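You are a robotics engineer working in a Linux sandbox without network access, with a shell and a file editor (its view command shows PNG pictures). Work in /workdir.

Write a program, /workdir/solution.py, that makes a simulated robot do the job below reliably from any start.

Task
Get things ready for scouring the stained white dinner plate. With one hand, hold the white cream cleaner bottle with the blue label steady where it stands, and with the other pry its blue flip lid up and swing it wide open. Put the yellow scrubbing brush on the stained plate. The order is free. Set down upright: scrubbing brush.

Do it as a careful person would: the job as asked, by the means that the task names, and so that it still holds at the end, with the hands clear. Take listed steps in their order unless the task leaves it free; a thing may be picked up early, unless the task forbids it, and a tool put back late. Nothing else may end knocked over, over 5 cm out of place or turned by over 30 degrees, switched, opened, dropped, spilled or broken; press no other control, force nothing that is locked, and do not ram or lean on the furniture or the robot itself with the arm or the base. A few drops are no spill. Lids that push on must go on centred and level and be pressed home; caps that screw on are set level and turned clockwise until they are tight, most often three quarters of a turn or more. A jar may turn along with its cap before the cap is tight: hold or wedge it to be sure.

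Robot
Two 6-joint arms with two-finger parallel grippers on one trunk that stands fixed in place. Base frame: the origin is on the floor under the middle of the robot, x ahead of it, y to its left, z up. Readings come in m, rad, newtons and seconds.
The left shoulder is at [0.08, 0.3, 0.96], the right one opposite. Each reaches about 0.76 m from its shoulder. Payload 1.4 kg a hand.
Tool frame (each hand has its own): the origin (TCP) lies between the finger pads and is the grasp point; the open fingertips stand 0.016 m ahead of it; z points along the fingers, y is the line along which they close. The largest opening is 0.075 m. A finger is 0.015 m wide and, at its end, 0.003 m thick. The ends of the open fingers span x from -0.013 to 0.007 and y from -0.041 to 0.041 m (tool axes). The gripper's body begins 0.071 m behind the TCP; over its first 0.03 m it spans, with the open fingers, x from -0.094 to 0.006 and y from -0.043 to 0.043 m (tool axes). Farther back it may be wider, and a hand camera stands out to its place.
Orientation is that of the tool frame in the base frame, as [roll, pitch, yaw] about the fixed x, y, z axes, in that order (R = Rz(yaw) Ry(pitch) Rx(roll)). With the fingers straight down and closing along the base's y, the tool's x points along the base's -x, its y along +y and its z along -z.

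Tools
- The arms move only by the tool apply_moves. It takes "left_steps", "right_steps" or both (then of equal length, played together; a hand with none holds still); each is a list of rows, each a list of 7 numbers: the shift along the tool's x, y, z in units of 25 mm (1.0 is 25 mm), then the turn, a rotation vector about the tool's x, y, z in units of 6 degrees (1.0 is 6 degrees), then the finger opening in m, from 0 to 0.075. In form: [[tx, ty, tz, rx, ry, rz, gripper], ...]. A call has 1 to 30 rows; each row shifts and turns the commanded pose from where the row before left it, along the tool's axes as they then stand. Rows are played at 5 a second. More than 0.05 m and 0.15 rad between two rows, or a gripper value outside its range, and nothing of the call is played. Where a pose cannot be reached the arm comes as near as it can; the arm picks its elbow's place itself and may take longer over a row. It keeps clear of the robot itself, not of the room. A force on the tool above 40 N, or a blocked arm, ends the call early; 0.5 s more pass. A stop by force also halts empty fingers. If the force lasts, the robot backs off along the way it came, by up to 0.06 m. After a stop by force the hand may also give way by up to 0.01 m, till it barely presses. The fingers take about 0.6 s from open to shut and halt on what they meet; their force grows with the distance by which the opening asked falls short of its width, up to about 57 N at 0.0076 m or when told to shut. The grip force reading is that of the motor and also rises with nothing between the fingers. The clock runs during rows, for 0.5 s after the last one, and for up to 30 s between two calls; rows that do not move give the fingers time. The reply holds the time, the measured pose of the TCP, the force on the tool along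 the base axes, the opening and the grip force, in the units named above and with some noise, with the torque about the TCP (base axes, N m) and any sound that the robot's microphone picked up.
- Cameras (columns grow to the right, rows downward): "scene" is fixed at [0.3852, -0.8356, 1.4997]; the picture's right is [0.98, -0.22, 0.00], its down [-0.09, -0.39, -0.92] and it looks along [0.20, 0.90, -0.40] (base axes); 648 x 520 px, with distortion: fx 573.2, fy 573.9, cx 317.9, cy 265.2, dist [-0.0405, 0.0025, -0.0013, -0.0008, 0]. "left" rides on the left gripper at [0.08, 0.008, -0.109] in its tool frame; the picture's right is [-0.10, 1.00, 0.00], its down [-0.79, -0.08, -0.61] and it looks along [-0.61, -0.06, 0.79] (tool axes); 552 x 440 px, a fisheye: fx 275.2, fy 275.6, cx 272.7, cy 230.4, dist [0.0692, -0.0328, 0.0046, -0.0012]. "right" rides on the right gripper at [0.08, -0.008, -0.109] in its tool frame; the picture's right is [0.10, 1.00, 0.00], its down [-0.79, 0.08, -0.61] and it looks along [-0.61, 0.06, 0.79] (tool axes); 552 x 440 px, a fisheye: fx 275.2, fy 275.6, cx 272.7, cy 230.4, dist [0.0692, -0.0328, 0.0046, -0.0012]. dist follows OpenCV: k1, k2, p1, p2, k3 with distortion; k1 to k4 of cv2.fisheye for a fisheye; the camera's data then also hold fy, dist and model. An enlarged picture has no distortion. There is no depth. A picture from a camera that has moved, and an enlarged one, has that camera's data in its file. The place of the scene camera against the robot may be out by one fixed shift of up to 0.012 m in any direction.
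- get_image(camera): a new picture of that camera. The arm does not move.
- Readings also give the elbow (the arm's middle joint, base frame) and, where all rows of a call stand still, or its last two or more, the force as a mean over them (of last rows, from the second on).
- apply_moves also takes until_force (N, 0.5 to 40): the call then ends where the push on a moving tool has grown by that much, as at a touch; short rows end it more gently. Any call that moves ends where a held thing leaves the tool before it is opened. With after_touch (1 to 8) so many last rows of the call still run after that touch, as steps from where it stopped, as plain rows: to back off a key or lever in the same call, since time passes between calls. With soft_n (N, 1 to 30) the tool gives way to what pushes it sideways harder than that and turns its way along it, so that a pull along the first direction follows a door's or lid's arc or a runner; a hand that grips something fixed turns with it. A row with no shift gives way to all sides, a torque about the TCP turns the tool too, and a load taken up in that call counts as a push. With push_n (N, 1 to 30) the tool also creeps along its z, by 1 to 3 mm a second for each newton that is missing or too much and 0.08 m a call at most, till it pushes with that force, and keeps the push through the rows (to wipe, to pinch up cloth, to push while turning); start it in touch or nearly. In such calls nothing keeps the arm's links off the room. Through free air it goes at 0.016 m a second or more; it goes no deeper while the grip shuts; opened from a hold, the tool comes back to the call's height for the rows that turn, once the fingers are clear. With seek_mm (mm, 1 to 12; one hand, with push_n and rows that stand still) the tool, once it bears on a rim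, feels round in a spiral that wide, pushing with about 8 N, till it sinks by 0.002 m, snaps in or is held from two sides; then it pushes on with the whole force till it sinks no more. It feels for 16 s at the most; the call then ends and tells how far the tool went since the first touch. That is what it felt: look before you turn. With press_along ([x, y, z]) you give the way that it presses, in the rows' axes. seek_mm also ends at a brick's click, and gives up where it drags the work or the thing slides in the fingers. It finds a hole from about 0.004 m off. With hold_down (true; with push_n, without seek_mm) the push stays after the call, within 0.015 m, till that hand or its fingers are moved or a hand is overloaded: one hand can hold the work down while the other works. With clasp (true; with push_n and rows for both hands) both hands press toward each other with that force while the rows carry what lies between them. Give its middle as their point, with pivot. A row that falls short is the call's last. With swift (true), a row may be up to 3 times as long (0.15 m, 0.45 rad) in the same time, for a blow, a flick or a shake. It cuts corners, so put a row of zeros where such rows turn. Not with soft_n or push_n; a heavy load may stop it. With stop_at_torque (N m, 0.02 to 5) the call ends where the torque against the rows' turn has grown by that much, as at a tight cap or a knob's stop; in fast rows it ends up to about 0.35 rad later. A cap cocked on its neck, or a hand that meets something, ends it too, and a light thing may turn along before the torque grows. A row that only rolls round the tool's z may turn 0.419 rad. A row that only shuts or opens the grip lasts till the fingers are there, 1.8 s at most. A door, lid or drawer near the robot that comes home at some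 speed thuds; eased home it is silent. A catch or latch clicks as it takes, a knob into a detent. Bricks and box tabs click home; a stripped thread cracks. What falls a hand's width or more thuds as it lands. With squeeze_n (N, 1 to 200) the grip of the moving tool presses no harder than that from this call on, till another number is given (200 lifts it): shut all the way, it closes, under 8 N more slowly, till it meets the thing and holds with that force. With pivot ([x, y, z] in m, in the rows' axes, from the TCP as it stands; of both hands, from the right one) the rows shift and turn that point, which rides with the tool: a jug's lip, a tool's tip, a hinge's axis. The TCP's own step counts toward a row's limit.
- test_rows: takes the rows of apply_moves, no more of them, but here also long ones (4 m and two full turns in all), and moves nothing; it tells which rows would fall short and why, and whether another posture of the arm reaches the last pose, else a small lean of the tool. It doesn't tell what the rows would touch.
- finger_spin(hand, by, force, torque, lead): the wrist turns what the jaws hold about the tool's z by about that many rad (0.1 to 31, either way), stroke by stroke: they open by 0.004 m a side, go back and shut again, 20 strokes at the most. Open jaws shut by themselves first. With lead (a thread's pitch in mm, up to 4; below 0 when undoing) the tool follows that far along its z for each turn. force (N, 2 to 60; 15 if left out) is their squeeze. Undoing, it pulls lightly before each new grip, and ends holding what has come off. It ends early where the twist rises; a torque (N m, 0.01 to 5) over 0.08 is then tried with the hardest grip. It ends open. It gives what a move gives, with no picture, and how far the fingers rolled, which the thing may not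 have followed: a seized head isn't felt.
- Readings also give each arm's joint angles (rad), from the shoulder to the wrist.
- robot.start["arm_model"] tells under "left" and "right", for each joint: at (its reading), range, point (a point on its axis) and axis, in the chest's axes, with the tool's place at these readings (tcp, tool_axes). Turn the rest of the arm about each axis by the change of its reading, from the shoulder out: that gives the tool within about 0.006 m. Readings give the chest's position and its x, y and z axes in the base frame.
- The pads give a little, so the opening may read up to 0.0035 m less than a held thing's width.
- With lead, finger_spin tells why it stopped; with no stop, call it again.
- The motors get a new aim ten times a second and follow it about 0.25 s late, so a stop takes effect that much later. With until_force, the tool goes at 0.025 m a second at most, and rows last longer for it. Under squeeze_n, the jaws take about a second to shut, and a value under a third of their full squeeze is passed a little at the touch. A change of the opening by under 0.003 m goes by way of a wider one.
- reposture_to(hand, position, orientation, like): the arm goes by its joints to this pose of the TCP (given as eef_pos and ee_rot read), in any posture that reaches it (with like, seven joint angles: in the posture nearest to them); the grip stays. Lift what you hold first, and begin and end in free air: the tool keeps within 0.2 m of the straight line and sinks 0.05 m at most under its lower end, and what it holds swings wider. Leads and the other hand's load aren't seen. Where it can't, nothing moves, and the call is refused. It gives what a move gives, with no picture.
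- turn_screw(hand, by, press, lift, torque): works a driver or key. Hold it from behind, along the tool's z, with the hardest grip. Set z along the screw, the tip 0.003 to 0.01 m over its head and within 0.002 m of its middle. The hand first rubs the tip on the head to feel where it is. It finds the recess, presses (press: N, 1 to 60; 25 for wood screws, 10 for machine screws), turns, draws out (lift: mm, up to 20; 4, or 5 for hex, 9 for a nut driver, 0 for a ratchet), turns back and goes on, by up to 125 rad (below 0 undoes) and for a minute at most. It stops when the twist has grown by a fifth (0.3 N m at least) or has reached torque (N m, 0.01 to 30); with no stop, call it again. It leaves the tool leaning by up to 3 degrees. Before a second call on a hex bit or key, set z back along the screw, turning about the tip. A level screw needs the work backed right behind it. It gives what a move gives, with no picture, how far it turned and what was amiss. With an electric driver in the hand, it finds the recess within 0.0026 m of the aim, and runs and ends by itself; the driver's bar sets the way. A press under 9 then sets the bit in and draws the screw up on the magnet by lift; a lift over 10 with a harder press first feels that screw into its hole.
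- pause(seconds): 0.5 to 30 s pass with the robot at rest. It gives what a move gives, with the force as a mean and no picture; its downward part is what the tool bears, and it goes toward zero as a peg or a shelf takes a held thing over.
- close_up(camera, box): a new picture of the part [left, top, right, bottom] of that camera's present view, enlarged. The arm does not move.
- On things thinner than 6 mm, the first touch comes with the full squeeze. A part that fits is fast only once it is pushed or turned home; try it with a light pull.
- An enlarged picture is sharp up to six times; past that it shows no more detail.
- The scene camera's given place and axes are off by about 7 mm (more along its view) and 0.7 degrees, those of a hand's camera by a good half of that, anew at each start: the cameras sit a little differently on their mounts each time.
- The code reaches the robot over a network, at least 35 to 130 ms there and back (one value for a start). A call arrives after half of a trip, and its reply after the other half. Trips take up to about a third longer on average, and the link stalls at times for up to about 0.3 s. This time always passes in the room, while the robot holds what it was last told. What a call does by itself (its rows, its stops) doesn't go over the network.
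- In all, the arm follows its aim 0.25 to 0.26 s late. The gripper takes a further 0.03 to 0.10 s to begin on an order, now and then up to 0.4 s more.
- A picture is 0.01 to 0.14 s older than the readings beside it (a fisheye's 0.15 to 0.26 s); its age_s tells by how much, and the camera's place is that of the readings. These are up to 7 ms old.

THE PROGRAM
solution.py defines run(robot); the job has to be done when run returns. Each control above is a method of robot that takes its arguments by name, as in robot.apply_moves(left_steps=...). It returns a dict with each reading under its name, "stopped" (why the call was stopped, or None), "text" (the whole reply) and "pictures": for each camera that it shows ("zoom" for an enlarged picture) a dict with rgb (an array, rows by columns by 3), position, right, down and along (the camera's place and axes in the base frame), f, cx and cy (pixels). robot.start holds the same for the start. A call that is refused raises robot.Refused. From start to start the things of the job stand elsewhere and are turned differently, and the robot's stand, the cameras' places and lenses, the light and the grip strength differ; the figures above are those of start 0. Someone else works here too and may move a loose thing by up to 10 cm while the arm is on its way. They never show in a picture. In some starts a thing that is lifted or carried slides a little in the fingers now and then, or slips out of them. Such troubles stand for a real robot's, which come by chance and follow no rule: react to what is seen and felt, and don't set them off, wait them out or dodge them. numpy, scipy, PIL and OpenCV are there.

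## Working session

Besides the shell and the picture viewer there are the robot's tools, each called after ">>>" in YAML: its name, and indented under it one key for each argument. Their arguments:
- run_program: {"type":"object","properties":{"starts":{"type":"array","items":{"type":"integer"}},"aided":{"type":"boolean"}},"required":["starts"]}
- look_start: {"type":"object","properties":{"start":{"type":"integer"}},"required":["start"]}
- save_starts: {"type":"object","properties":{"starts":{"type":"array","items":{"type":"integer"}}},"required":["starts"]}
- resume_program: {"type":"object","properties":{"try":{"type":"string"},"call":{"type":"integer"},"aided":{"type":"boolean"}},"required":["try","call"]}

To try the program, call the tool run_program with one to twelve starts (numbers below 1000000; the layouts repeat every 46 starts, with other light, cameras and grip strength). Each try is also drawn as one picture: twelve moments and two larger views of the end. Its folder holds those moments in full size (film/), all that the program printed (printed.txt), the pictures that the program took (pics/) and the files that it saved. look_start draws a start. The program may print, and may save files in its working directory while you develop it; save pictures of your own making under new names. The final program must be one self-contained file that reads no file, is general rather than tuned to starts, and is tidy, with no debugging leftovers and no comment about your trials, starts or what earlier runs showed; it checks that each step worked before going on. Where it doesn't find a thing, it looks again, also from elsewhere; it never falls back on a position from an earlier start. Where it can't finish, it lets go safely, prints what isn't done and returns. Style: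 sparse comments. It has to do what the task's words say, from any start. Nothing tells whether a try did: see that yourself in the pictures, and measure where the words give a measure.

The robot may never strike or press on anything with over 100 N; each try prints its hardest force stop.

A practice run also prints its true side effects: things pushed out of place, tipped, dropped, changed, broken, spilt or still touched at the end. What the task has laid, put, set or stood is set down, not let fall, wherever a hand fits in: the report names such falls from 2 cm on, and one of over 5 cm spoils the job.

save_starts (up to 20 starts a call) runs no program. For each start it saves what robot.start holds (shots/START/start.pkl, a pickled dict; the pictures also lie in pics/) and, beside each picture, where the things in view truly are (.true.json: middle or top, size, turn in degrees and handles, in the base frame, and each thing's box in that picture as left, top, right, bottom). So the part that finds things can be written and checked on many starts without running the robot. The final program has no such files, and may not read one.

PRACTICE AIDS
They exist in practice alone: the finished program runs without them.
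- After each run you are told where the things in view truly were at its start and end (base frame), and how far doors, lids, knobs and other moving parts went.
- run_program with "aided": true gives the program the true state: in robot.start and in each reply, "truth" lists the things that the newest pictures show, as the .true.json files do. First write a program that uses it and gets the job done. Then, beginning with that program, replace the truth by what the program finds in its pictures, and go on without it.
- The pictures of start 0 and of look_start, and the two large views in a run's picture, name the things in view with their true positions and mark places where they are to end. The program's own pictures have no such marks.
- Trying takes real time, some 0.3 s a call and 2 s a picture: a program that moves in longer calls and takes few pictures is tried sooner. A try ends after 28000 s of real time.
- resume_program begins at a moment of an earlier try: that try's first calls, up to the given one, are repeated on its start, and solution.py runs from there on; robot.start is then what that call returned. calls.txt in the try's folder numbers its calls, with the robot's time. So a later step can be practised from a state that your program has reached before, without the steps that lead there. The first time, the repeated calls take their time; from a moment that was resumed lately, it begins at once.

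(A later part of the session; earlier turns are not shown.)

```bash
cd /workdir; ls; wc -l src/*; cat src/1_vision.py
```

```text
__pycache__
dev
pics
runs
shots
solution.py
src
src_v1
start0
  423 src/1_vision.py
  232 src/2_plan.py
  399 src/3_robot.py
 1054 total
"""Sets the scrubbing brush on the stained plate, then holds the cream cleaner and opens its flip lid."""
import copy
from itertools import product

import cv2
import numpy as np
from numpy.linalg import inv, norm
from scipy.ndimage import gaussian_filter1d, map_coordinates
from scipy.spatial.distance import cdist
from scipy.spatial.transform import Rotation

X, Y, Z = np.eye(3)
COUNTER = 0.90


def unit(v):
    return v / (norm(v, axis=-1, keepdims=True) + 1e-12)


def wrap(degrees):
    return (degrees + 180) % 360 - 180


def azimuth(v):
    return np.degrees(np.arctan2(v[1], v[0]))


def shift(offset):
    T = np.tile(np.eye(4), np.shape(offset)[:-1] + (1, 1))
    T[..., :3, 3] = offset
    return T


def spin(axis, degrees):
    T = np.tile(np.eye(4), np.shape(degrees) + (1, 1))
    turns = np.multiply.outer(np.radians(np.ravel(degrees)), axis)
    T[..., :3, :3] = Rotation.from_rotvec(turns).as_matrix().reshape(np.shape(degrees) + (3, 3))
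    return T


def along(axis, lengths):
    return shift(np.multiply.outer(lengths, axis))


def apply(T, points):
    return np.atleast_2d(points) @ np.swapaxes(T[..., :3, :3], -1, -2) + T[..., None, :3, 3]


def carried(T, balls):
    centres = apply(T, balls[:, :3])
    return np.concatenate([centres, np.broadcast_to(balls[:, 3:], centres.shape[:-1] + (1,))], -1)


def frame(x):
    """Pose of a thing from its parameters: position, lean about the base's x and y, yaw (degrees)."""
    return shift(x[:3]) @ spin(x[3] * X + x[4] * Y, 1) @ spin(Z, x[5])


def parameters(T):
    lean = np.degrees(np.cross(Z, T[:3, 2]))
    return np.r_[T[:3, 3], lean[:2], azimuth((spin(lean, -1) @ T)[:3, 0])]


# ---------------------------------------------------------------- pictures

class View:
    def __init__(self, picture, offset=0.0):
        self.rgb = cv2.GaussianBlur(picture["rgb"].astype(np.float32), (0, 0), 0.8)
        self.size = np.array(self.rgb.shape[1::-1])
        self.pos = np.array(picture["position"], float) + offset
        u, _, v = np.linalg.svd(np.array([picture["right"], picture["down"], picture["along"]], float))
        self.axes = u @ v
        self.f = np.array([picture["f"], picture.get("fy", picture["f"])])
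        self.c = np.array([picture["cx"], picture["cy"]])
        self.fisheye = picture.get("model") == "fisheye"
        self.k = list(picture.get("dist", []))[:4 if self.fisheye else 2]
        self.clear = np.ones(self.rgb.shape[:2], np.float32)

    def hide(self, balls, target):
        """Leaves out the pixels covered by those of the balls that are nearer than the target."""
        centres = balls[:, :3] - self.pos
        tangent = norm(centres, axis=1) ** 2 - balls[:, 3] ** 2
        near = (tangent > 0) & (norm(centres[:, :2], axis=1) < norm((target - self.pos)[:2]))
        rays = self.ray(np.stack(np.meshgrid(*(np.arange(1.5, n, 4) for n in self.size)), -1))
        free = (rays @ centres[near].T < np.sqrt(tangent[near])).all(-1)
        self.clear = cv2.resize(free.astype(np.float32), tuple(self.size))
        return self

    def moved(self, T):
        view = copy.copy(self)
        view.pos, view.axes = apply(T, self.pos)[0], self.axes @ T[:3, :3].T
        return view

    def gain(self, t):
        return np.polyval(self.k[::-1] + [1], np.minimum(t * t, 2.5))

    def project(self, points):
        d = (points - self.pos) @ self.axes.T
        r = np.hypot(d[..., 0], d[..., 1]) + 1e-12
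        t = np.arctan2(r, d[..., 2]) if self.fisheye else r / np.maximum(d[..., 2], 0.01)
        return d[..., :2] * (t * self.gain(t) / r)[..., None] * self.f + self.c

    def ray(self, uv):
        m = (uv - self.c) / self.f
        t = r = norm(m, axis=-1, keepdims=True) + 1e-12
        for _ in range(8):
            t = r / self.gain(t)
        t = t if self.fisheye else np.arctan(t)
        return np.concatenate([m / r * np.sin(t), np.cos(t)], -1) @ self.axes

    def scale(self, point):
        """Pixels per metre at a point."""
        side = unit(np.cross(point - self.pos, self.axes[1]))
        return norm(self.project(point + 1e-3 * side) - self.project(point)) * 1e3

    def inside(self, uv, margin=0):
        return np.all((uv >= margin) & (uv <= self.size - 1 - margin), -1)

    def box(self, points, margin):
        """Left, top, right and bottom of the pixels within a margin (m) of the points."""
        uv, r = self.project(np.atleast_2d(points)), max(margin * self.scale(np.atleast_2d(points).mean(0)), 12)
        return np.r_[np.clip(uv.min(0) - r, 0, self.size - 24), np.clip(uv.max(0) + r, 24, self.size)].astype(int).tolist()


def sample(image, uv):
    if image.ndim == 3:
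        return np.stack([sample(image[..., k], uv) for k in range(image.shape[2])], -1)
    return map_coordinates(image, [uv[..., 1], uv[..., 0]], order=1, mode="nearest")


def ramp(x, low, high):
    return np.clip((x - low) / (high - low), 0, 1)


def blue(rgb):
    r, b = np.maximum(rgb[..., 0], 0.75 * rgb[..., 1]), rgb[..., 2]
    grey = (abs(b - r) < 0.15 * r) & (r > 50)
    if grey.any():
        b = b * np.median(r[grey] / b[grey])
    return ramp((b - r) / (b + r + 30), 0.05, 0.17)


def yellow(rgb):
    r, g, b = rgb[..., 0], rgb[..., 1], rgb[..., 2]
    warm = np.minimum(r, g)
    return ramp((warm - b) / (warm + b + 40), 0.10, 0.24) * ramp(r / (g + 1), 0.82, 0.92) * ramp(warm, 35, 60)


def china(rgb):
    """White, or the yellow of a brush that stands on it."""
    low, high = rgb.min(-1), rgb.max(-1)
    white = ramp(low / np.percentile(low[::4, ::4], 98), 0.35, 0.6) * ramp(low / (high + 1), 0.55, 0.7)
    return np.maximum(white, 0.6 * yellow(rgb))


class Silhouette:
    """A thing's coloured convex parts in a picture, less the blinds that hide them."""

    def __init__(self, view, thing, x):
        parts, blinds = thing.visible(apply(inv(frame(x)), view.pos)[0])
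        self.view, self.vertices = view, np.vstack(parts + blinds)
        self.blind = np.arange(len(parts + blinds)) >= len(parts)
        self.points = thing.placed(x, self.vertices)
        self.uv = np.clip(view.project(self.points), -9000, 9000).astype(np.float32)
        ends = np.cumsum([0] + [len(part) for part in parts + blinds])
        self.hulls = [a + cv2.convexHull(self.uv[a:b], returnPoints=False)[:, 0] for a, b in zip(ends, ends[1:])]

    def mask(self, size):
        mask = np.zeros(2 * size[::-1], np.uint8)
        for hull, blind in zip(self.hulls, self.blind):
            corners = (self.uv[hull] + 0.5) * 2 * size / self.view.size - 0.5
            cv2.fillConvexPoly(mask, np.round(corners * 16).astype(np.int32), 0 if blind else 255, shift=4)
        return cv2.resize(mask, tuple(size), interpolation=cv2.INTER_AREA).astype(np.float32) / 255

    def outline(self, gap):
        """Samples along the edge, a gap (m) apart, each as two vertices, the share of the second and the outward normal."""
        i, j = np.hstack(self.hulls), np.hstack([np.roll(hull, -1) for hull in self.hulls])
        owner = np.repeat(np.arange(len(self.hulls)), [len(hull) for hull in self.hulls])
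        edge = self.uv[j] - self.uv[i]
        length = norm(self.points[j] - self.points[i], axis=1) + 1e-9
        run = np.cumsum(length)
        at = np.arange(gap / 2, run[-1], gap)
        e = np.searchsorted(run, at)
        share, normal = np.c_[1 - (run[e] - at) / length[e]], unit(edge[e, ::-1] * [1, -1])
        probe = self.view.project(self.points[i[e]] * (1 - share) + self.points[j[e]] * share) + 0.3 * normal
        q = probe[:, None] - self.uv[i]
        firsts = np.searchsorted(owner, np.arange(len(self.hulls)))
        within = np.minimum.reduceat(edge[:, 0] * q[..., 1] - edge[:, 1] * q[..., 0], firsts, 1) > 0
        blind = self.blind[owner[e]]
        keep = (within.any(1) == blind) & ~within[:, self.blind].any(1)
        keep &= self.view.inside(probe, 4) & (sample(self.view.clear, probe) > 0.5)
        return i[e][keep], j[e][keep], share[keep], np.where(blind[:, None], -normal, normal)[keep]


def search(view, tone, thing, guesses, radius):
    """Slides the silhouette of each guess over the picture; gives (overlap, parameters), the best first."""
    found, maps = [], {}
    for x in guesses:
        middle = apply(frame(x), thing.middle)[0]
        px = view.scale(middle)
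        step = max(1, int(px * thing.grain))
        size, r = view.size // step, int(radius * px / step) + 1
        if step not in maps:
            maps[step] = [cv2.resize(m, tuple(size), interpolation=cv2.INTER_AREA) for m in (tone * view.clear, 1 - view.clear)]
        mask = Silhouette(view, thing, x).mask(size)
        if mask.sum() < 20:
            continue
        u, v, w, h = cv2.boundingRect((mask > 0).astype(np.uint8))
        rim = int(0.02 * px / step) + 1
        mask = np.pad(mask[v:v + h, u:u + w], rim)
        around = cv2.dilate(mask, np.ones((2 * rim + 1, 2 * rim + 1))) - mask
        shown, hidden = (np.pad(m, r + rim)[v:v + h + 2 * (r + rim), u:u + w + 2 * (r + rim)] for m in maps[step])
        inner, outer, lost = (cv2.matchTemplate(*pair, cv2.TM_CCORR) for pair in ((shown, mask), (shown, around), (hidden, mask)))
        _, overlap, _, at = cv2.minMaxLoc(inner / (mask.sum() + outer - 0.8 * lost))
        ray = view.ray(view.project(middle) + (np.array(at) - r) * view.size / size)
        moved = view.pos + ray * norm(middle - view.pos) - middle
        found.append((overlap, np.r_[x[:3] + moved, x[3:]]))
    return sorted(found, key=lambda item: -item[0])


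def fit(view, tone, thing, prior, spread, reaches, start=None):
    """Pulls the silhouette onto the picture's edges; gives the share of it that matches and the parameters."""
    x, spread, match = np.array(prior if start is None else start, float), np.array(spread, float), 0.0
    px = view.scale(apply(frame(x), thing.middle)[0])
    for reach in np.maximum(np.array(reaches) * px, 2.5):
        shape = Silhouette(view, thing, x)
        i, j, share, normal = shape.outline(thing.grain)
        if len(i) < 12:
            return 0.0, x

        def pixels(y):
            points = thing.placed(y, shape.vertices)
            return view.project(points[i] * (1 - share) + points[j] * share)

        uv = pixels(x)
        t, dt = np.linspace(-2 * reach, 2 * reach, 41, retstep=True)
        line = uv[:, None] + t[:, None] * normal[:, None]
        if reach > max(0.0025 * px, 2.5):
            edge = np.maximum(-gaussian_filter1d(sample(tone, line), 1.2, axis=1, order=1), 0)
        else:
            slope = gaussian_filter1d(np.sqrt(sample(view.rgb, line) + 4), 1.2, axis=1, order=1)
            slope = norm(slope, axis=2) / dt
            sides = sample(tone, uv[:, None] + np.c_[[-2, -1, 1, 2]] * (0.001 * px + 1.5) * normal[:, None])
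            edge = slope / (slope + 0.5) * ramp(sides[:, :2].max(1) - sides[:, 2:].min(1), 0, 0.4)[:, None]
        k = np.argmax((edge * np.exp(-0.3 * (t / reach) ** 2))[:, 1:-1], 1) + 1
        a, b, c = (edge[np.arange(len(k)), k + d] for d in (-1, 0, 1))
        offset = t[k] + dt * np.clip(0.5 * (a - c) / (a - 2 * b + c - 1e-9), -1, 1)
        weight = ramp(b / (np.percentile(b, 75) + 1e-6), 0.15, 0.6)
        jac = np.stack([((pixels(x + 0.01 * d) - uv) * normal).sum(1) * 100 for d in np.diag(spread)], 1)
        noise, move = max(0.8, reach / 4), np.zeros(len(x))
        for n in range(8):
            miss = (offset - jac @ move) / noise / (1 + 3 / (1 + n))
            weighted = jac.T * weight / (1 + miss ** 2) ** 2 / noise ** 2 * min(1, 60 / len(i))
            move = np.linalg.solve(weighted @ jac + np.eye(len(x)), weighted @ offset + (prior - x) / spread)
        x = x + move * spread
        match = np.mean((weight > 0) & (abs(offset - jac @ move) < 1 + 0.0004 * px))
    return match, x


# ---------------------------------------------------------------- the things, as convex parts

def ring(radius, z, n=40):
    a = np.linspace(0, 2 * np.pi, n, endpoint=False)
    return np.column_stack([np.column_stack([np.cos(a), np.sin(a)]) * radius, np.full(n, z)])


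class Thing:
    farthest, foot = 1.0, 0.0

    def visible(self, eye):
        return self.parts, []

    def placed(self, x, vertices):
        return apply(frame(x), vertices)

    def corners(self, x):
        return self.placed(x, np.vstack(self.parts))

    def solid(self, x):
        return carried(frame(x), self.balls)


class Plate(Thing):
    name, colour, middle, grain, yaws = "plate", staticmethod(china), 0.02 * Z, 0.005, [0]
    parts = [np.vstack([ring(0.135, 0.024), ring(0.135, 0.021), ring(0.08, 0.0)])]
    balls = np.array([[*p, 0.014] for p in np.vstack([ring(0.122, 0.012, 36), ring(0.095, 0.006, 24)])])


class Brush(Thing):
    """Its x runs along the handle toward the point; the origin lies under its middle."""
    name, colour, middle, grain = "brush", staticmethod(yellow), 0.05 * Z, 0.003
    yaws = range(0, 360, 15)
    bar = np.array([-0.0096, 0, 0.0743])
    balls = np.array([[x, 0, z, r] for x in np.linspace(-0.055, 0.05, 5) for z, r in ((0.025, 0.032), (0.066, 0.019))])

    def __init__(self):
        plan = np.array([[-81.6, 17], [-76.6, 23.2], [37.6, 31.6], [53.6, 28.6], [78.6, 8.3], [81.6, 4]])
        plan = np.vstack([plan, plan * [1, -1]])
        inner = plan - 2.4 * unit(plan * [0.2, 1])
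        layers = ((inner, 23.3), (plan, 25.7), (plan, 33.3), (inner, 35.7))
        block = np.vstack([np.column_stack([edge, np.full(len(edge), z)]) for edge, z in layers])
        path = np.array([[-65.7, 35.7], [-66.7, 59.9], [-61.5, 70], [-51.7, 74.3],
                         [32.5, 74.3], [42.3, 70], [49.9, 59.9], [54.3, 35.7]])
        way = unit(np.diff(path, axis=0))
        way = unit(np.vstack([way[:1], way[1:] + way[:-1], way[-1:]]))
        c, s = ring(1, 0, 12).T[:2]
        cuts = [np.column_stack([p[0] - 9.7 * d[1] * c, 14.4 * s, p[1] + 9.7 * d[0] * c]) for p, d in zip(path, way)]
        self.parts = [part / 1000 for part in [block] + [np.vstack(pair) for pair in zip(cuts, cuts[1:])]]


class Cap(Thing):
    """The origin is the middle of the seam and the lid's tab faces -y. A seventh parameter is the lid's angle."""
    name, colour, middle, grain = "lid", staticmethod(blue), 0.01 * Z, 0.001
    hinge = np.array([0, 0.020, 0.002])
    lid = np.vstack([ring(0.01955, 0), ring(0.01955, 0.0085), ring(0.019, 0.0099), ring(0.0176, 0.0105)])
    tab = np.array(list(product((-0.006, 0.006), (-0.018, -0.0235), (0.003, 0.005))))
    parts = [lid, tab, np.vstack([ring(0.01955, 0), ring(0.01955, -0.0137)])]
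    neck = np.vstack([ring(0.0168, -0.0137), ring(0.0175, -0.03)])
    shoulder = np.vstack([ring(0.017, -0.018), ring([0.0325, 0.0225], -0.042), ring([0.039, 0.0245], -0.056)])

    def swing(self, degrees):
        return shift(self.hinge) @ spin(X, -degrees) @ shift(-self.hinge)

    def visible(self, eye):
        return self.parts[:3], [self.neck, self.shoulder] if eye[2] < -0.0137 else []

    def placed(self, x, vertices):
        n = len(self.lid) + len(self.tab)
        return super().placed(x, np.vstack([apply(self.swing(x[6]), vertices[:n]), vertices[n:]]))


class Bottle(Cap):
    """The cap with the blue of the front and back labels."""
    name, middle, grain, yaws, farthest = "bottle", -0.08 * Z, 0.002, range(0, 360, 15), 0.85
    foot = 0.205
    balls = np.array([[x, 0, z, 0.025] for x in (-0.017, 0.017) for z in np.linspace(-0.185, -0.06, 6)]
                     + [[0, 0, -0.035, 0.027], [0, 0, -0.003, 0.023]])

    def __init__(self):
        self.parts, self.normals = list(Cap.parts), []
        for side, half, top, bottom in ((-1, 0.0378, -0.071, -0.186), (1, 0.0345, -0.089, -0.180)):
            xs = half * np.array([-1, -0.91, -0.75, -0.45, 0, 0.45, 0.75, 0.91, 1])
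            edge = np.column_stack([xs, side * 0.0234 * (1 - abs(xs / 0.04) ** 2.6) ** (1 / 2.6), 0 * xs])
            for k, (a, b) in enumerate(zip(edge, edge[1:])):
                solid = side < 0 or k in (0, 7)
                for band in [(top, bottom)] if solid else [(top, top - 0.01), (bottom + 0.003, bottom)]:
                    self.parts.append(np.array([p + z * Z for p in (a, b) for z in band]))
                    self.normals.append(side * unit(np.cross(Z, b - a)))

    def visible(self, eye):
        cap, blinds = super().visible(eye)
        labels = [part for part, normal in zip(self.parts[3:], self.normals) if unit(eye - part[0]) @ normal > 0.03]
        return cap + labels, blinds[:1]


PLATE, BRUSH, BOTTLE, CAP = Plate(), Brush(), Bottle(), Cap()
LID_ANGLES = range(0, 151, 10)


def standing(thing, xy, yaw=0.0):
    return np.array([*xy[:2], COUNTER + thing.foot, 0, 0, yaw] + [0] * (thing is BOTTLE))


def turned(x, yaws):
    return [np.r_[x[:5], yaw, x[6:]] for yaw in yaws]


def candidates(view, thing):
    """Places on the counter where the thing may stand, the likeliest first."""
    tone, guesses, places = thing.colour(view.rgb), [], []
    for xy in product(np.arange(0.35, 0.96, 0.1), np.arange(-0.75, 0.56, 0.1)):
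        x = standing(thing, xy)
        middle = x[:3] + thing.middle
        left, top, right, bottom = view.box(middle, 0.05)
        ahead = unit(middle - view.pos) @ view.axes[2] > 0.5
        if ahead and view.inside(view.project(middle)) and tone[top:bottom, left:right].max() > 0.7:
            guesses += turned(x, thing.yaws[::3])
    for overlap, x in search(view, tone, thing, guesses, 0.06):
        ray = x[:3] + thing.middle - view.pos
        x[:3] += ray * (standing(thing, x)[2] - x[2]) / min(ray[2], -0.05)
        fresh = all(norm(x[:2] - other[:2]) > 0.1 for other in places)
        if overlap > 0.15 and fresh and norm(x[:2]) < thing.farthest:
            places.append(x)
    return places[:3]


def locate(view, thing, guesses, radius, spread):
    """Best fit near the guesses: its quality, from 0 to 1, and its parameters."""
    tone, best = thing.colour(view.rgb), (0.0, guesses[0])
    for _, x in search(view, tone, thing, guesses, radius)[:5]:
        prior = np.r_[guesses[0][:5], x[5:]]
        match, x = fit(view, tone, thing, prior, spread[:len(x)], [0.008, 0.006, 0.004, 0.003, 0.002, 0.001], x)
        for overlap, _ in search(view, tone, thing, [x], 0):
            best = max(best, (np.sqrt(match * overlap), x), key=lambda item: item[0])
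    return best


def locate_lid(view, x, angles):
    """Fits the cap at each of the lid's angles; those near x's own are preferred."""
    fits = [locate(view, CAP, [np.r_[x[:6], angle]], 0.012, [0.008] * 3 + [1.5, 1.5, 2, 2 if angle > 8 else 0.2])
            for angle in angles]
    return max(fits, key=lambda item: item[0] - 0.002 * min(abs(item[1][6] - x[6]), 35))


FINGERTIPS = np.array([[0.0045, -0.0392, 0.015], [0.0045, 0.0392, 0.015]])


def mount_error(view):
    """The shift of a hand's camera that puts the open fingertips where they are seen; all in the tool frame."""
    grey, across, known = view.rgb.mean(2), [], []
    for tip in FINGERTIPS:
        r = int(0.014 * view.scale(tip))
        left, top = np.maximum(view.project(tip).astype(int) - r, 0)
        patch = grey[top:top + 2 * r, left:left + 2 * r]
        _, labels = cv2.connectedComponents((patch < 0.55 * np.percentile(patch[:r // 2], 25)).astype(np.uint8))
        v, u = np.nonzero(labels == np.bincount(labels[-1], minlength=2)[1:].argmax() + 1)
        if len(v) < 100 or v.min() == 0:
            return None
        ray = view.ray(np.array([left + u[v < v.min() + r / 12].mean(), top + v.min()]))
        across.append(np.eye(3) - np.outer(ray, ray))
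        known.append(across[-1] @ (tip - view.pos))
    error, residual = np.linalg.lstsq(np.vstack(across), np.hstack(known), rcond=None)[:2]
    return error if residual[0] < 0.002 ** 2 and norm(error) < 0.025 else None
```

```bash
cd /workdir; cat src/2_plan.py
```

```text
# ---------------------------------------------------------------- arms and plans

UPPER, FORE, WRIST, BEND = 0.264, 0.2521, 0.074, 13.8
TCP = np.array([0.0435, 0, 0.1666])
LOWEST, HIGHEST = np.array([-147, -88, 0, -88, -88, -118]), np.array([147, 118, 175, 88, 88, 118])
OPEN, STANDOFF, LIFT = 0.075, 0.09, 0.058
PRY_HEIGHTS = 0.0025, 0.0045, 0.001, 0.006


def tool(heading, tilt):
    """Fingers toward the heading, tilted down, closing level."""
    return spin(Z, heading) @ spin(Y, 90 + np.asarray(tilt))


def trunk(side):
    return np.array([0.06, 0.3 * side, 0.96])


def posture(side, T):
    """Joint angles (degrees) for tool poses, and how much (m) the arm has in hand there."""
    x, y, z = (T[..., :3, k] for k in range(3))
    w = apply(T, -TCP)[..., 0, :] - trunk(side)
    out = unit(w * [1, 1, 0])
    pitch = (np.arctan2((z * out).sum(-1), z[..., 2]) + 1) % (2 * np.pi) - 1
    r, h = (w * out).sum(-1) - 0.02 - WRIST * np.sin(pitch), w[..., 2] - WRIST * np.cos(pitch)
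    elbow = np.arccos(np.clip((r * r + h * h - UPPER ** 2 - FORE ** 2) / (2 * UPPER * FORE), -1, 1))
    lean = np.arctan2(r, h) - np.arctan2(FORE * np.sin(elbow), UPPER + FORE * np.cos(elbow))
    axis = out * np.cos(pitch)[..., None] - Z * np.sin(pitch)[..., None]
    swivel = np.arcsin(np.clip((z * np.cross(Z, out)).sum(-1), -1, 1))
    roll = np.arctan2(-(y * axis).sum(-1), (x * axis).sum(-1))
    q = np.stack([np.arctan2(w[..., 1], w[..., 0]), lean, elbow, pitch - lean - elbow, swivel, roll], -1)
    q = np.degrees(q) + [0, 0, BEND, -BEND, 0, 0]
    return q, np.minimum(UPPER + FORE - np.hypot(r, h), 0.002 * np.minimum(q - LOWEST, HIGHEST - q).min(-1))


def links(side, q):
    """Frames of the forearm, the wrist and the tool."""
    q = np.moveaxis(q, -1, 0)
    shoulder = shift(trunk(side)) @ spin(Z, q[0]) @ shift(0.02 * X) @ spin(Y, q[1])
    forearm = shoulder @ shift(UPPER * Z) @ spin(Y, q[2] - BEND)
    wrist = forearm @ shift(FORE * Z) @ spin(Y, q[3] + BEND) @ shift(WRIST * Z)
    return forearm, wrist, wrist @ spin(X, -q[4]) @ spin(Z, q[5]) @ shift(TCP)


FOREARM = np.array([[0, 0, z, 0.045] for z in np.linspace(0, FORE, 5)])
MOTORS = np.array([[0, 0, 0, 0.038], [-0.07, 0, 0, 0.04]])
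PALM = np.array([[x, y, -0.086, 0.019] for x in (-0.077, -0.044, -0.011) for y in (-0.03, 0, 0.03)]
                + [[-0.0435, 0, -0.125, 0.033], [0.08, 0, -0.109, 0.022], [0.05, 0, -0.115, 0.012], [0.02, 0, -0.115, 0.014]])
SIGHTLINE = np.linspace([0.07, 0, -0.095, 0], [0.015, 0, -0.02, 0], 8)
FINGER = [(0.009, 0.006, 1), (-0.012, 0.008, 2), (-0.036, 0.012, 3), (-0.06, 0.015, 4)]


def limbs(side, q, opening=None):
    """Balls that fill an arm; without an opening, the fingers are left out."""
    fingers = [[0.005 - r - 0.8 * (0.009 - z) * k / max(n - 1, 1), s * (opening / 2 + r), z, r]
               for z, r, n in FINGER for k in range(n) for s in (-1, 1) if opening is not None]
    shapes = FOREARM, MOTORS, np.vstack([PALM] + fingers)
    return np.concatenate([carried(T, balls) for T, balls in zip(links(side, q), shapes)], -2)


def gap(balls, others):
    flat = balls.reshape(-1, 4)
    nearest = (cdist(flat[:, :3], others[:, :3]) - others[:, 3]).min(1) - flat[:, 3]
    return nearest.reshape(balls.shape[:-1]).min(-1)


def unease(room, wanted):
    """No cost with the wanted room to spare, 1 with a third of it, and steeply more below."""
    return (np.maximum(1 - room / wanted, 0) * 1.5) ** 2 + 2000 * np.maximum(0.004 - room, 0)


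def strain(side, T, opening, obstacles, target=None):
    """Cost of tool poses. The fingers alone may touch the target."""
    q, slack = posture(side, T)
    cost, near = unease(slack, 0.03), slack > -0.01
    cost = np.where(near, cost, cost + 100)
    if near.any():
        body = limbs(side, q[near], opening)
        cost[near] += unease((body[..., 2] - body[..., 3]).min(-1) - COUNTER, 0.025)
        cost[near] += unease(gap(body, obstacles), 0.035)
        if target is not None:
            cost[near] += unease(gap(body[:, :len(FOREARM) + len(MOTORS) + len(PALM)], target), 0.015)
    return cost


def grid(*values):
    return np.array(list(product(*values)), float).T


def route(side, start, goal, opening, obstacles):
    """Tool poses along the cheapest of many two-leg paths of the joints."""
    a, b = posture(side, np.stack([start, goal]))[0]
    detours = np.random.default_rng(0).normal(size=(150, 6)) * [15, 20, 20, 20, 10, 0] * np.c_[np.linspace(0, 1.5, 150)]
    via, t = ((a + b) / 2 + detours)[:, None], np.c_[np.linspace(0, 1, 11)[1:]]
    q = np.concatenate([a + (via - a) * t, via + (b - via) * t], 1)
    body, poses = limbs(side, q, opening), links(side, q)[2]
    cost = unease(gap(body, obstacles), 0.08) + unease((body[..., 2] - body[..., 3]).min(-1) - COUNTER, 0.05)
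    cost += unease(0.002 * np.minimum(q - LOWEST - [0, 0, BEND, 0, 0, 0], HIGHEST - q).min(-1), 0.02)
    cost += unease(poses[..., 0, 3] - 0.15, 0.05) + unease(1.45 - body[..., 2].max(-1), 0.05)
    return poses[np.argmin(cost.mean(1) + 0.003 * norm(detours, axis=1))]


def reachable(side, T):
    return shift(max(0.003 - posture(side, T)[1], 0) * unit(trunk(side) - T[:3, 3])) @ T


def difference(a, b):
    """Shift and turn (degrees) from pose a to pose b, in a's axes."""
    d = inv(a) @ b
    return d[:3, 3], np.degrees(Rotation.from_matrix(d[:3, :3]).as_rotvec())


def between(a, b, share):
    """The pose that lies this share of the way from a to b."""
    T = shift(a[:3, 3] + share * (b - a)[..., :3, 3])
    turn = Rotation.from_matrix(a[:3, :3].T @ b[..., :3, :3]).as_rotvec()
    T[..., :3, :3] = a[:3, :3] @ Rotation.from_rotvec(share * turn).as_matrix()
    return T


def backed(T, distance, rise=0.0):
    """The pose drawn back along the fingers, but never downward."""
    return shift(rise * Z - distance * unit(np.minimum(T[..., :3, 2], [1, 1, 0]))) @ T


def plan_carry(brush, spots, extra, obstacles):
    """Gives (cost, side, grip in the brush's frame, the spot to set it on)."""
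    end, roll, tilt, offset = grid((0, 180), range(-36, 37, 12), (16, 20, 25, 30, 37, 45, 55, 68), (0, 0.016, 0.032))
    grips = shift(BRUSH.bar) @ spin(Z, end) @ along(-X, offset) @ spin(X, roll) @ shift(-0.004 * Z) @ tool(0, tilt)
    picks, plans = frame(brush) @ grips, [(np.inf,)]
    for side in (1, -1):
        cost = 20 * offset + abs(tilt - 37) / 60 + (roll / 20) ** 2
        cost += strain(side, picks, 0.06, obstacles[side], BRUSH.solid(brush))
        cost += 0.5 * strain(side, backed(picks, STANDOFF, 0.02), 0.06, obstacles[side])
        for k in np.flatnonzero(cost < min(20, cost.min() + 8)):
            drops = spots @ grips[k]
            way = shift(LIFT * Z) @ np.stack([between(picks[k], drops, share) for share in (0.15, 0.35, 0.6, 1)])
            swept = unease(gap(carried(way @ inv(grips[k]), BRUSH.balls), obstacles[side]), 0.025)
            total = (swept + 0.5 * strain(side, way, 0.03, obstacles[side])).max(0)
            total += cost[k] + extra + 0.5 * strain(side, drops, 0.03, obstacles[side])
            plans.append((total.min(), side, grips[k], spots[total.argmin()]))
    return min(plans, key=lambda plan: plan[0])


def plan_brush(brush, plate, obstacles):
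    """The carry to the plate or, where no grip suits both ends, to a spot that turns the brush toward it."""
    side = 1 if norm(plate[:3] - trunk(1)) < norm(plate[:3] - trunk(-1)) else -1
    swing, end, short = grid(range(-30, 31, 10), (0, 180), np.linspace(0, 0.05, 6))
    goals = shift([*plate[:2], COUNTER + 0.011]) @ spin(Z, azimuth(plate[:3] - trunk(side)))
    goals, extra = goals @ along(-X, short) @ spin(Z, swing + end), (short / 0.02) ** 2 + abs(swing) / 100
    best = plan_carry(brush, goals, extra, obstacles)
    if best[0] < 6:
        return best
    moves = product((0, -0.06) if brush[0] > 0.54 else (0,), (0, -0.07, 0.07), (-90, -60, -30, 30, 60, 90))
    spots = [standing(BRUSH, brush[:2] + [dx, dy], brush[5] + turn) for dx, dy, turn in moves]
    extras = [3 + 10 * norm(spot[:2] - brush[:2]) + unease(gap(BRUSH.solid(spot), obstacles[side]), 0.05)
              + plan_carry(spot, goals[swing == 0], extra[swing == 0], obstacles)[0] for spot in spots]
    relay = plan_carry(brush, np.stack([frame(spot) for spot in spots]), np.array(extras), obstacles)
    return min(best, relay, key=lambda plan: plan[0])


def pinches(angle, heading, tilt, height=0.0025):
    """Tool poses, in the bottle's frame, that take the lid by its sides; a shut one just above the seam."""
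    if angle < 15:
        return CAP.swing(angle) @ shift(height * Z) @ tool(heading, tilt) @ shift([-0.0055, 0, -0.004])
    return shift(apply(CAP.swing(angle), 0.005 * Z)[0] + 0.002 * Z) @ tool(heading, tilt) @ shift(-0.002 * Z)


def plan_stroke(side, bottle, obstacles, holder):
    """Gives (cost, heading and tilt in the bottle's frame, the degrees to swing)."""
    obstacles = np.vstack([obstacles, holder + [0, 0, 0, 0.008]])
    facing, skew, tilt = grid((90, -90), range(-40, 41, 8), range(-30, 61, 6))
    start, plans = pinches(bottle[6], facing + skew, tilt), []
    cost = (skew / 25) ** 2 + strain(side, frame(bottle) @ start, 0.06, obstacles, BOTTLE.solid(bottle))
    cost += 0.3 * strain(side, backed(frame(bottle) @ start, STANDOFF, 0.02), 0.06, obstacles)
    sightline = carried(frame(bottle) @ start, SIGHTLINE)
    cost += unease(np.maximum(gap(sightline, holder) + 0.02, 0.004), 0.04) * (4 if bottle[6] < 15 else 1)
    worst = 0
    for turn in (12, 24, 36):
        ends = frame(bottle) @ CAP.swing(turn) @ start
        worst = np.maximum(worst, strain(side, ends, 0.04, obstacles, BOTTLE.solid(bottle)))
        middle = tilt + np.sign(facing) * turn / 2
        total = cost + worst + ((middle - 10) / 40) ** 2 + (36 / turn - 1) * (2 if bottle[6] < 15 else 1)
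        k = total.argmin()
        plans.append((total[k], facing[k] + skew[k], tilt[k], turn))
    return min(plans)


def bottle_grips():
    """Tool poses in the bottle's frame and their costs: across its flat body or, from any side, round its shoulder."""
    end, skew, tilt, height, depth = grid((0, 180), range(-21, 22, 7), (4, 12, 20), (-0.11, -0.09), (0.002, 0.016))
    body = along(Z, height) @ tool(end + skew, tilt) @ along(-Z, depth)
    costs = (skew / 12) ** 2 + 30 * depth * (1 + abs(skew) / 4) + abs(tilt - 12) / 40
    heading, tilt, depth = grid(range(0, 360, 12), (-26, -18, -10), (0.002, 0.008))
    shoulder = shift(-0.03 * Z) @ tool(heading, tilt) @ along(-Z, depth)
    return np.vstack([body, shoulder]), np.r_[costs, 4 + 60 * depth]


GRIPS, GRIP_COSTS = bottle_grips()


def grip_costs(side, bottle, obstacles):
    holds = frame(bottle) @ GRIPS
    cost = GRIP_COSTS + strain(side, holds, 0.06, obstacles, BOTTLE.solid(bottle))
    return cost + 0.5 * strain(side, backed(holds, STANDOFF, 0.02), OPEN, obstacles)


def plan_hold(bottle, obstacles):
    """Gives (cost, side, grip) of the hold that leaves the other hand the most room at the lid."""
    best = 30, None, None
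    for side in (1, -1):
        cost = grip_costs(side, bottle, obstacles)
        for k in np.argsort(cost)[:40]:
            total, holder = cost[k], limbs(side, posture(side, frame(bottle) @ GRIPS[k])[0], 0.05)
            for angle, weight in ((0, 1), (112, 0.5), (60, 0.5)):
                if total < best[0]:
                    total += weight * plan_stroke(-side, np.r_[bottle[:6], angle], obstacles, holder)[0]
            if total < best[0]:
                best = total, side, GRIPS[k]
    return best


def nearest_reachable(bottle, obstacles):
    """The place nearest to the bottle's own where both hands can work on it."""
    far = max((1, -1), key=lambda side: norm(bottle[:3] - trunk(side)))
    for distance in (0.02, 0.03, 0.04, 0.06, 0.08, 0.11, 0.14):
        x = np.r_[bottle[:2] + distance * unit((trunk(far) - bottle[:3])[:2]), bottle[2:]]
        if plan_hold(x, obstacles)[0] < 20:
            return x
    return None
```

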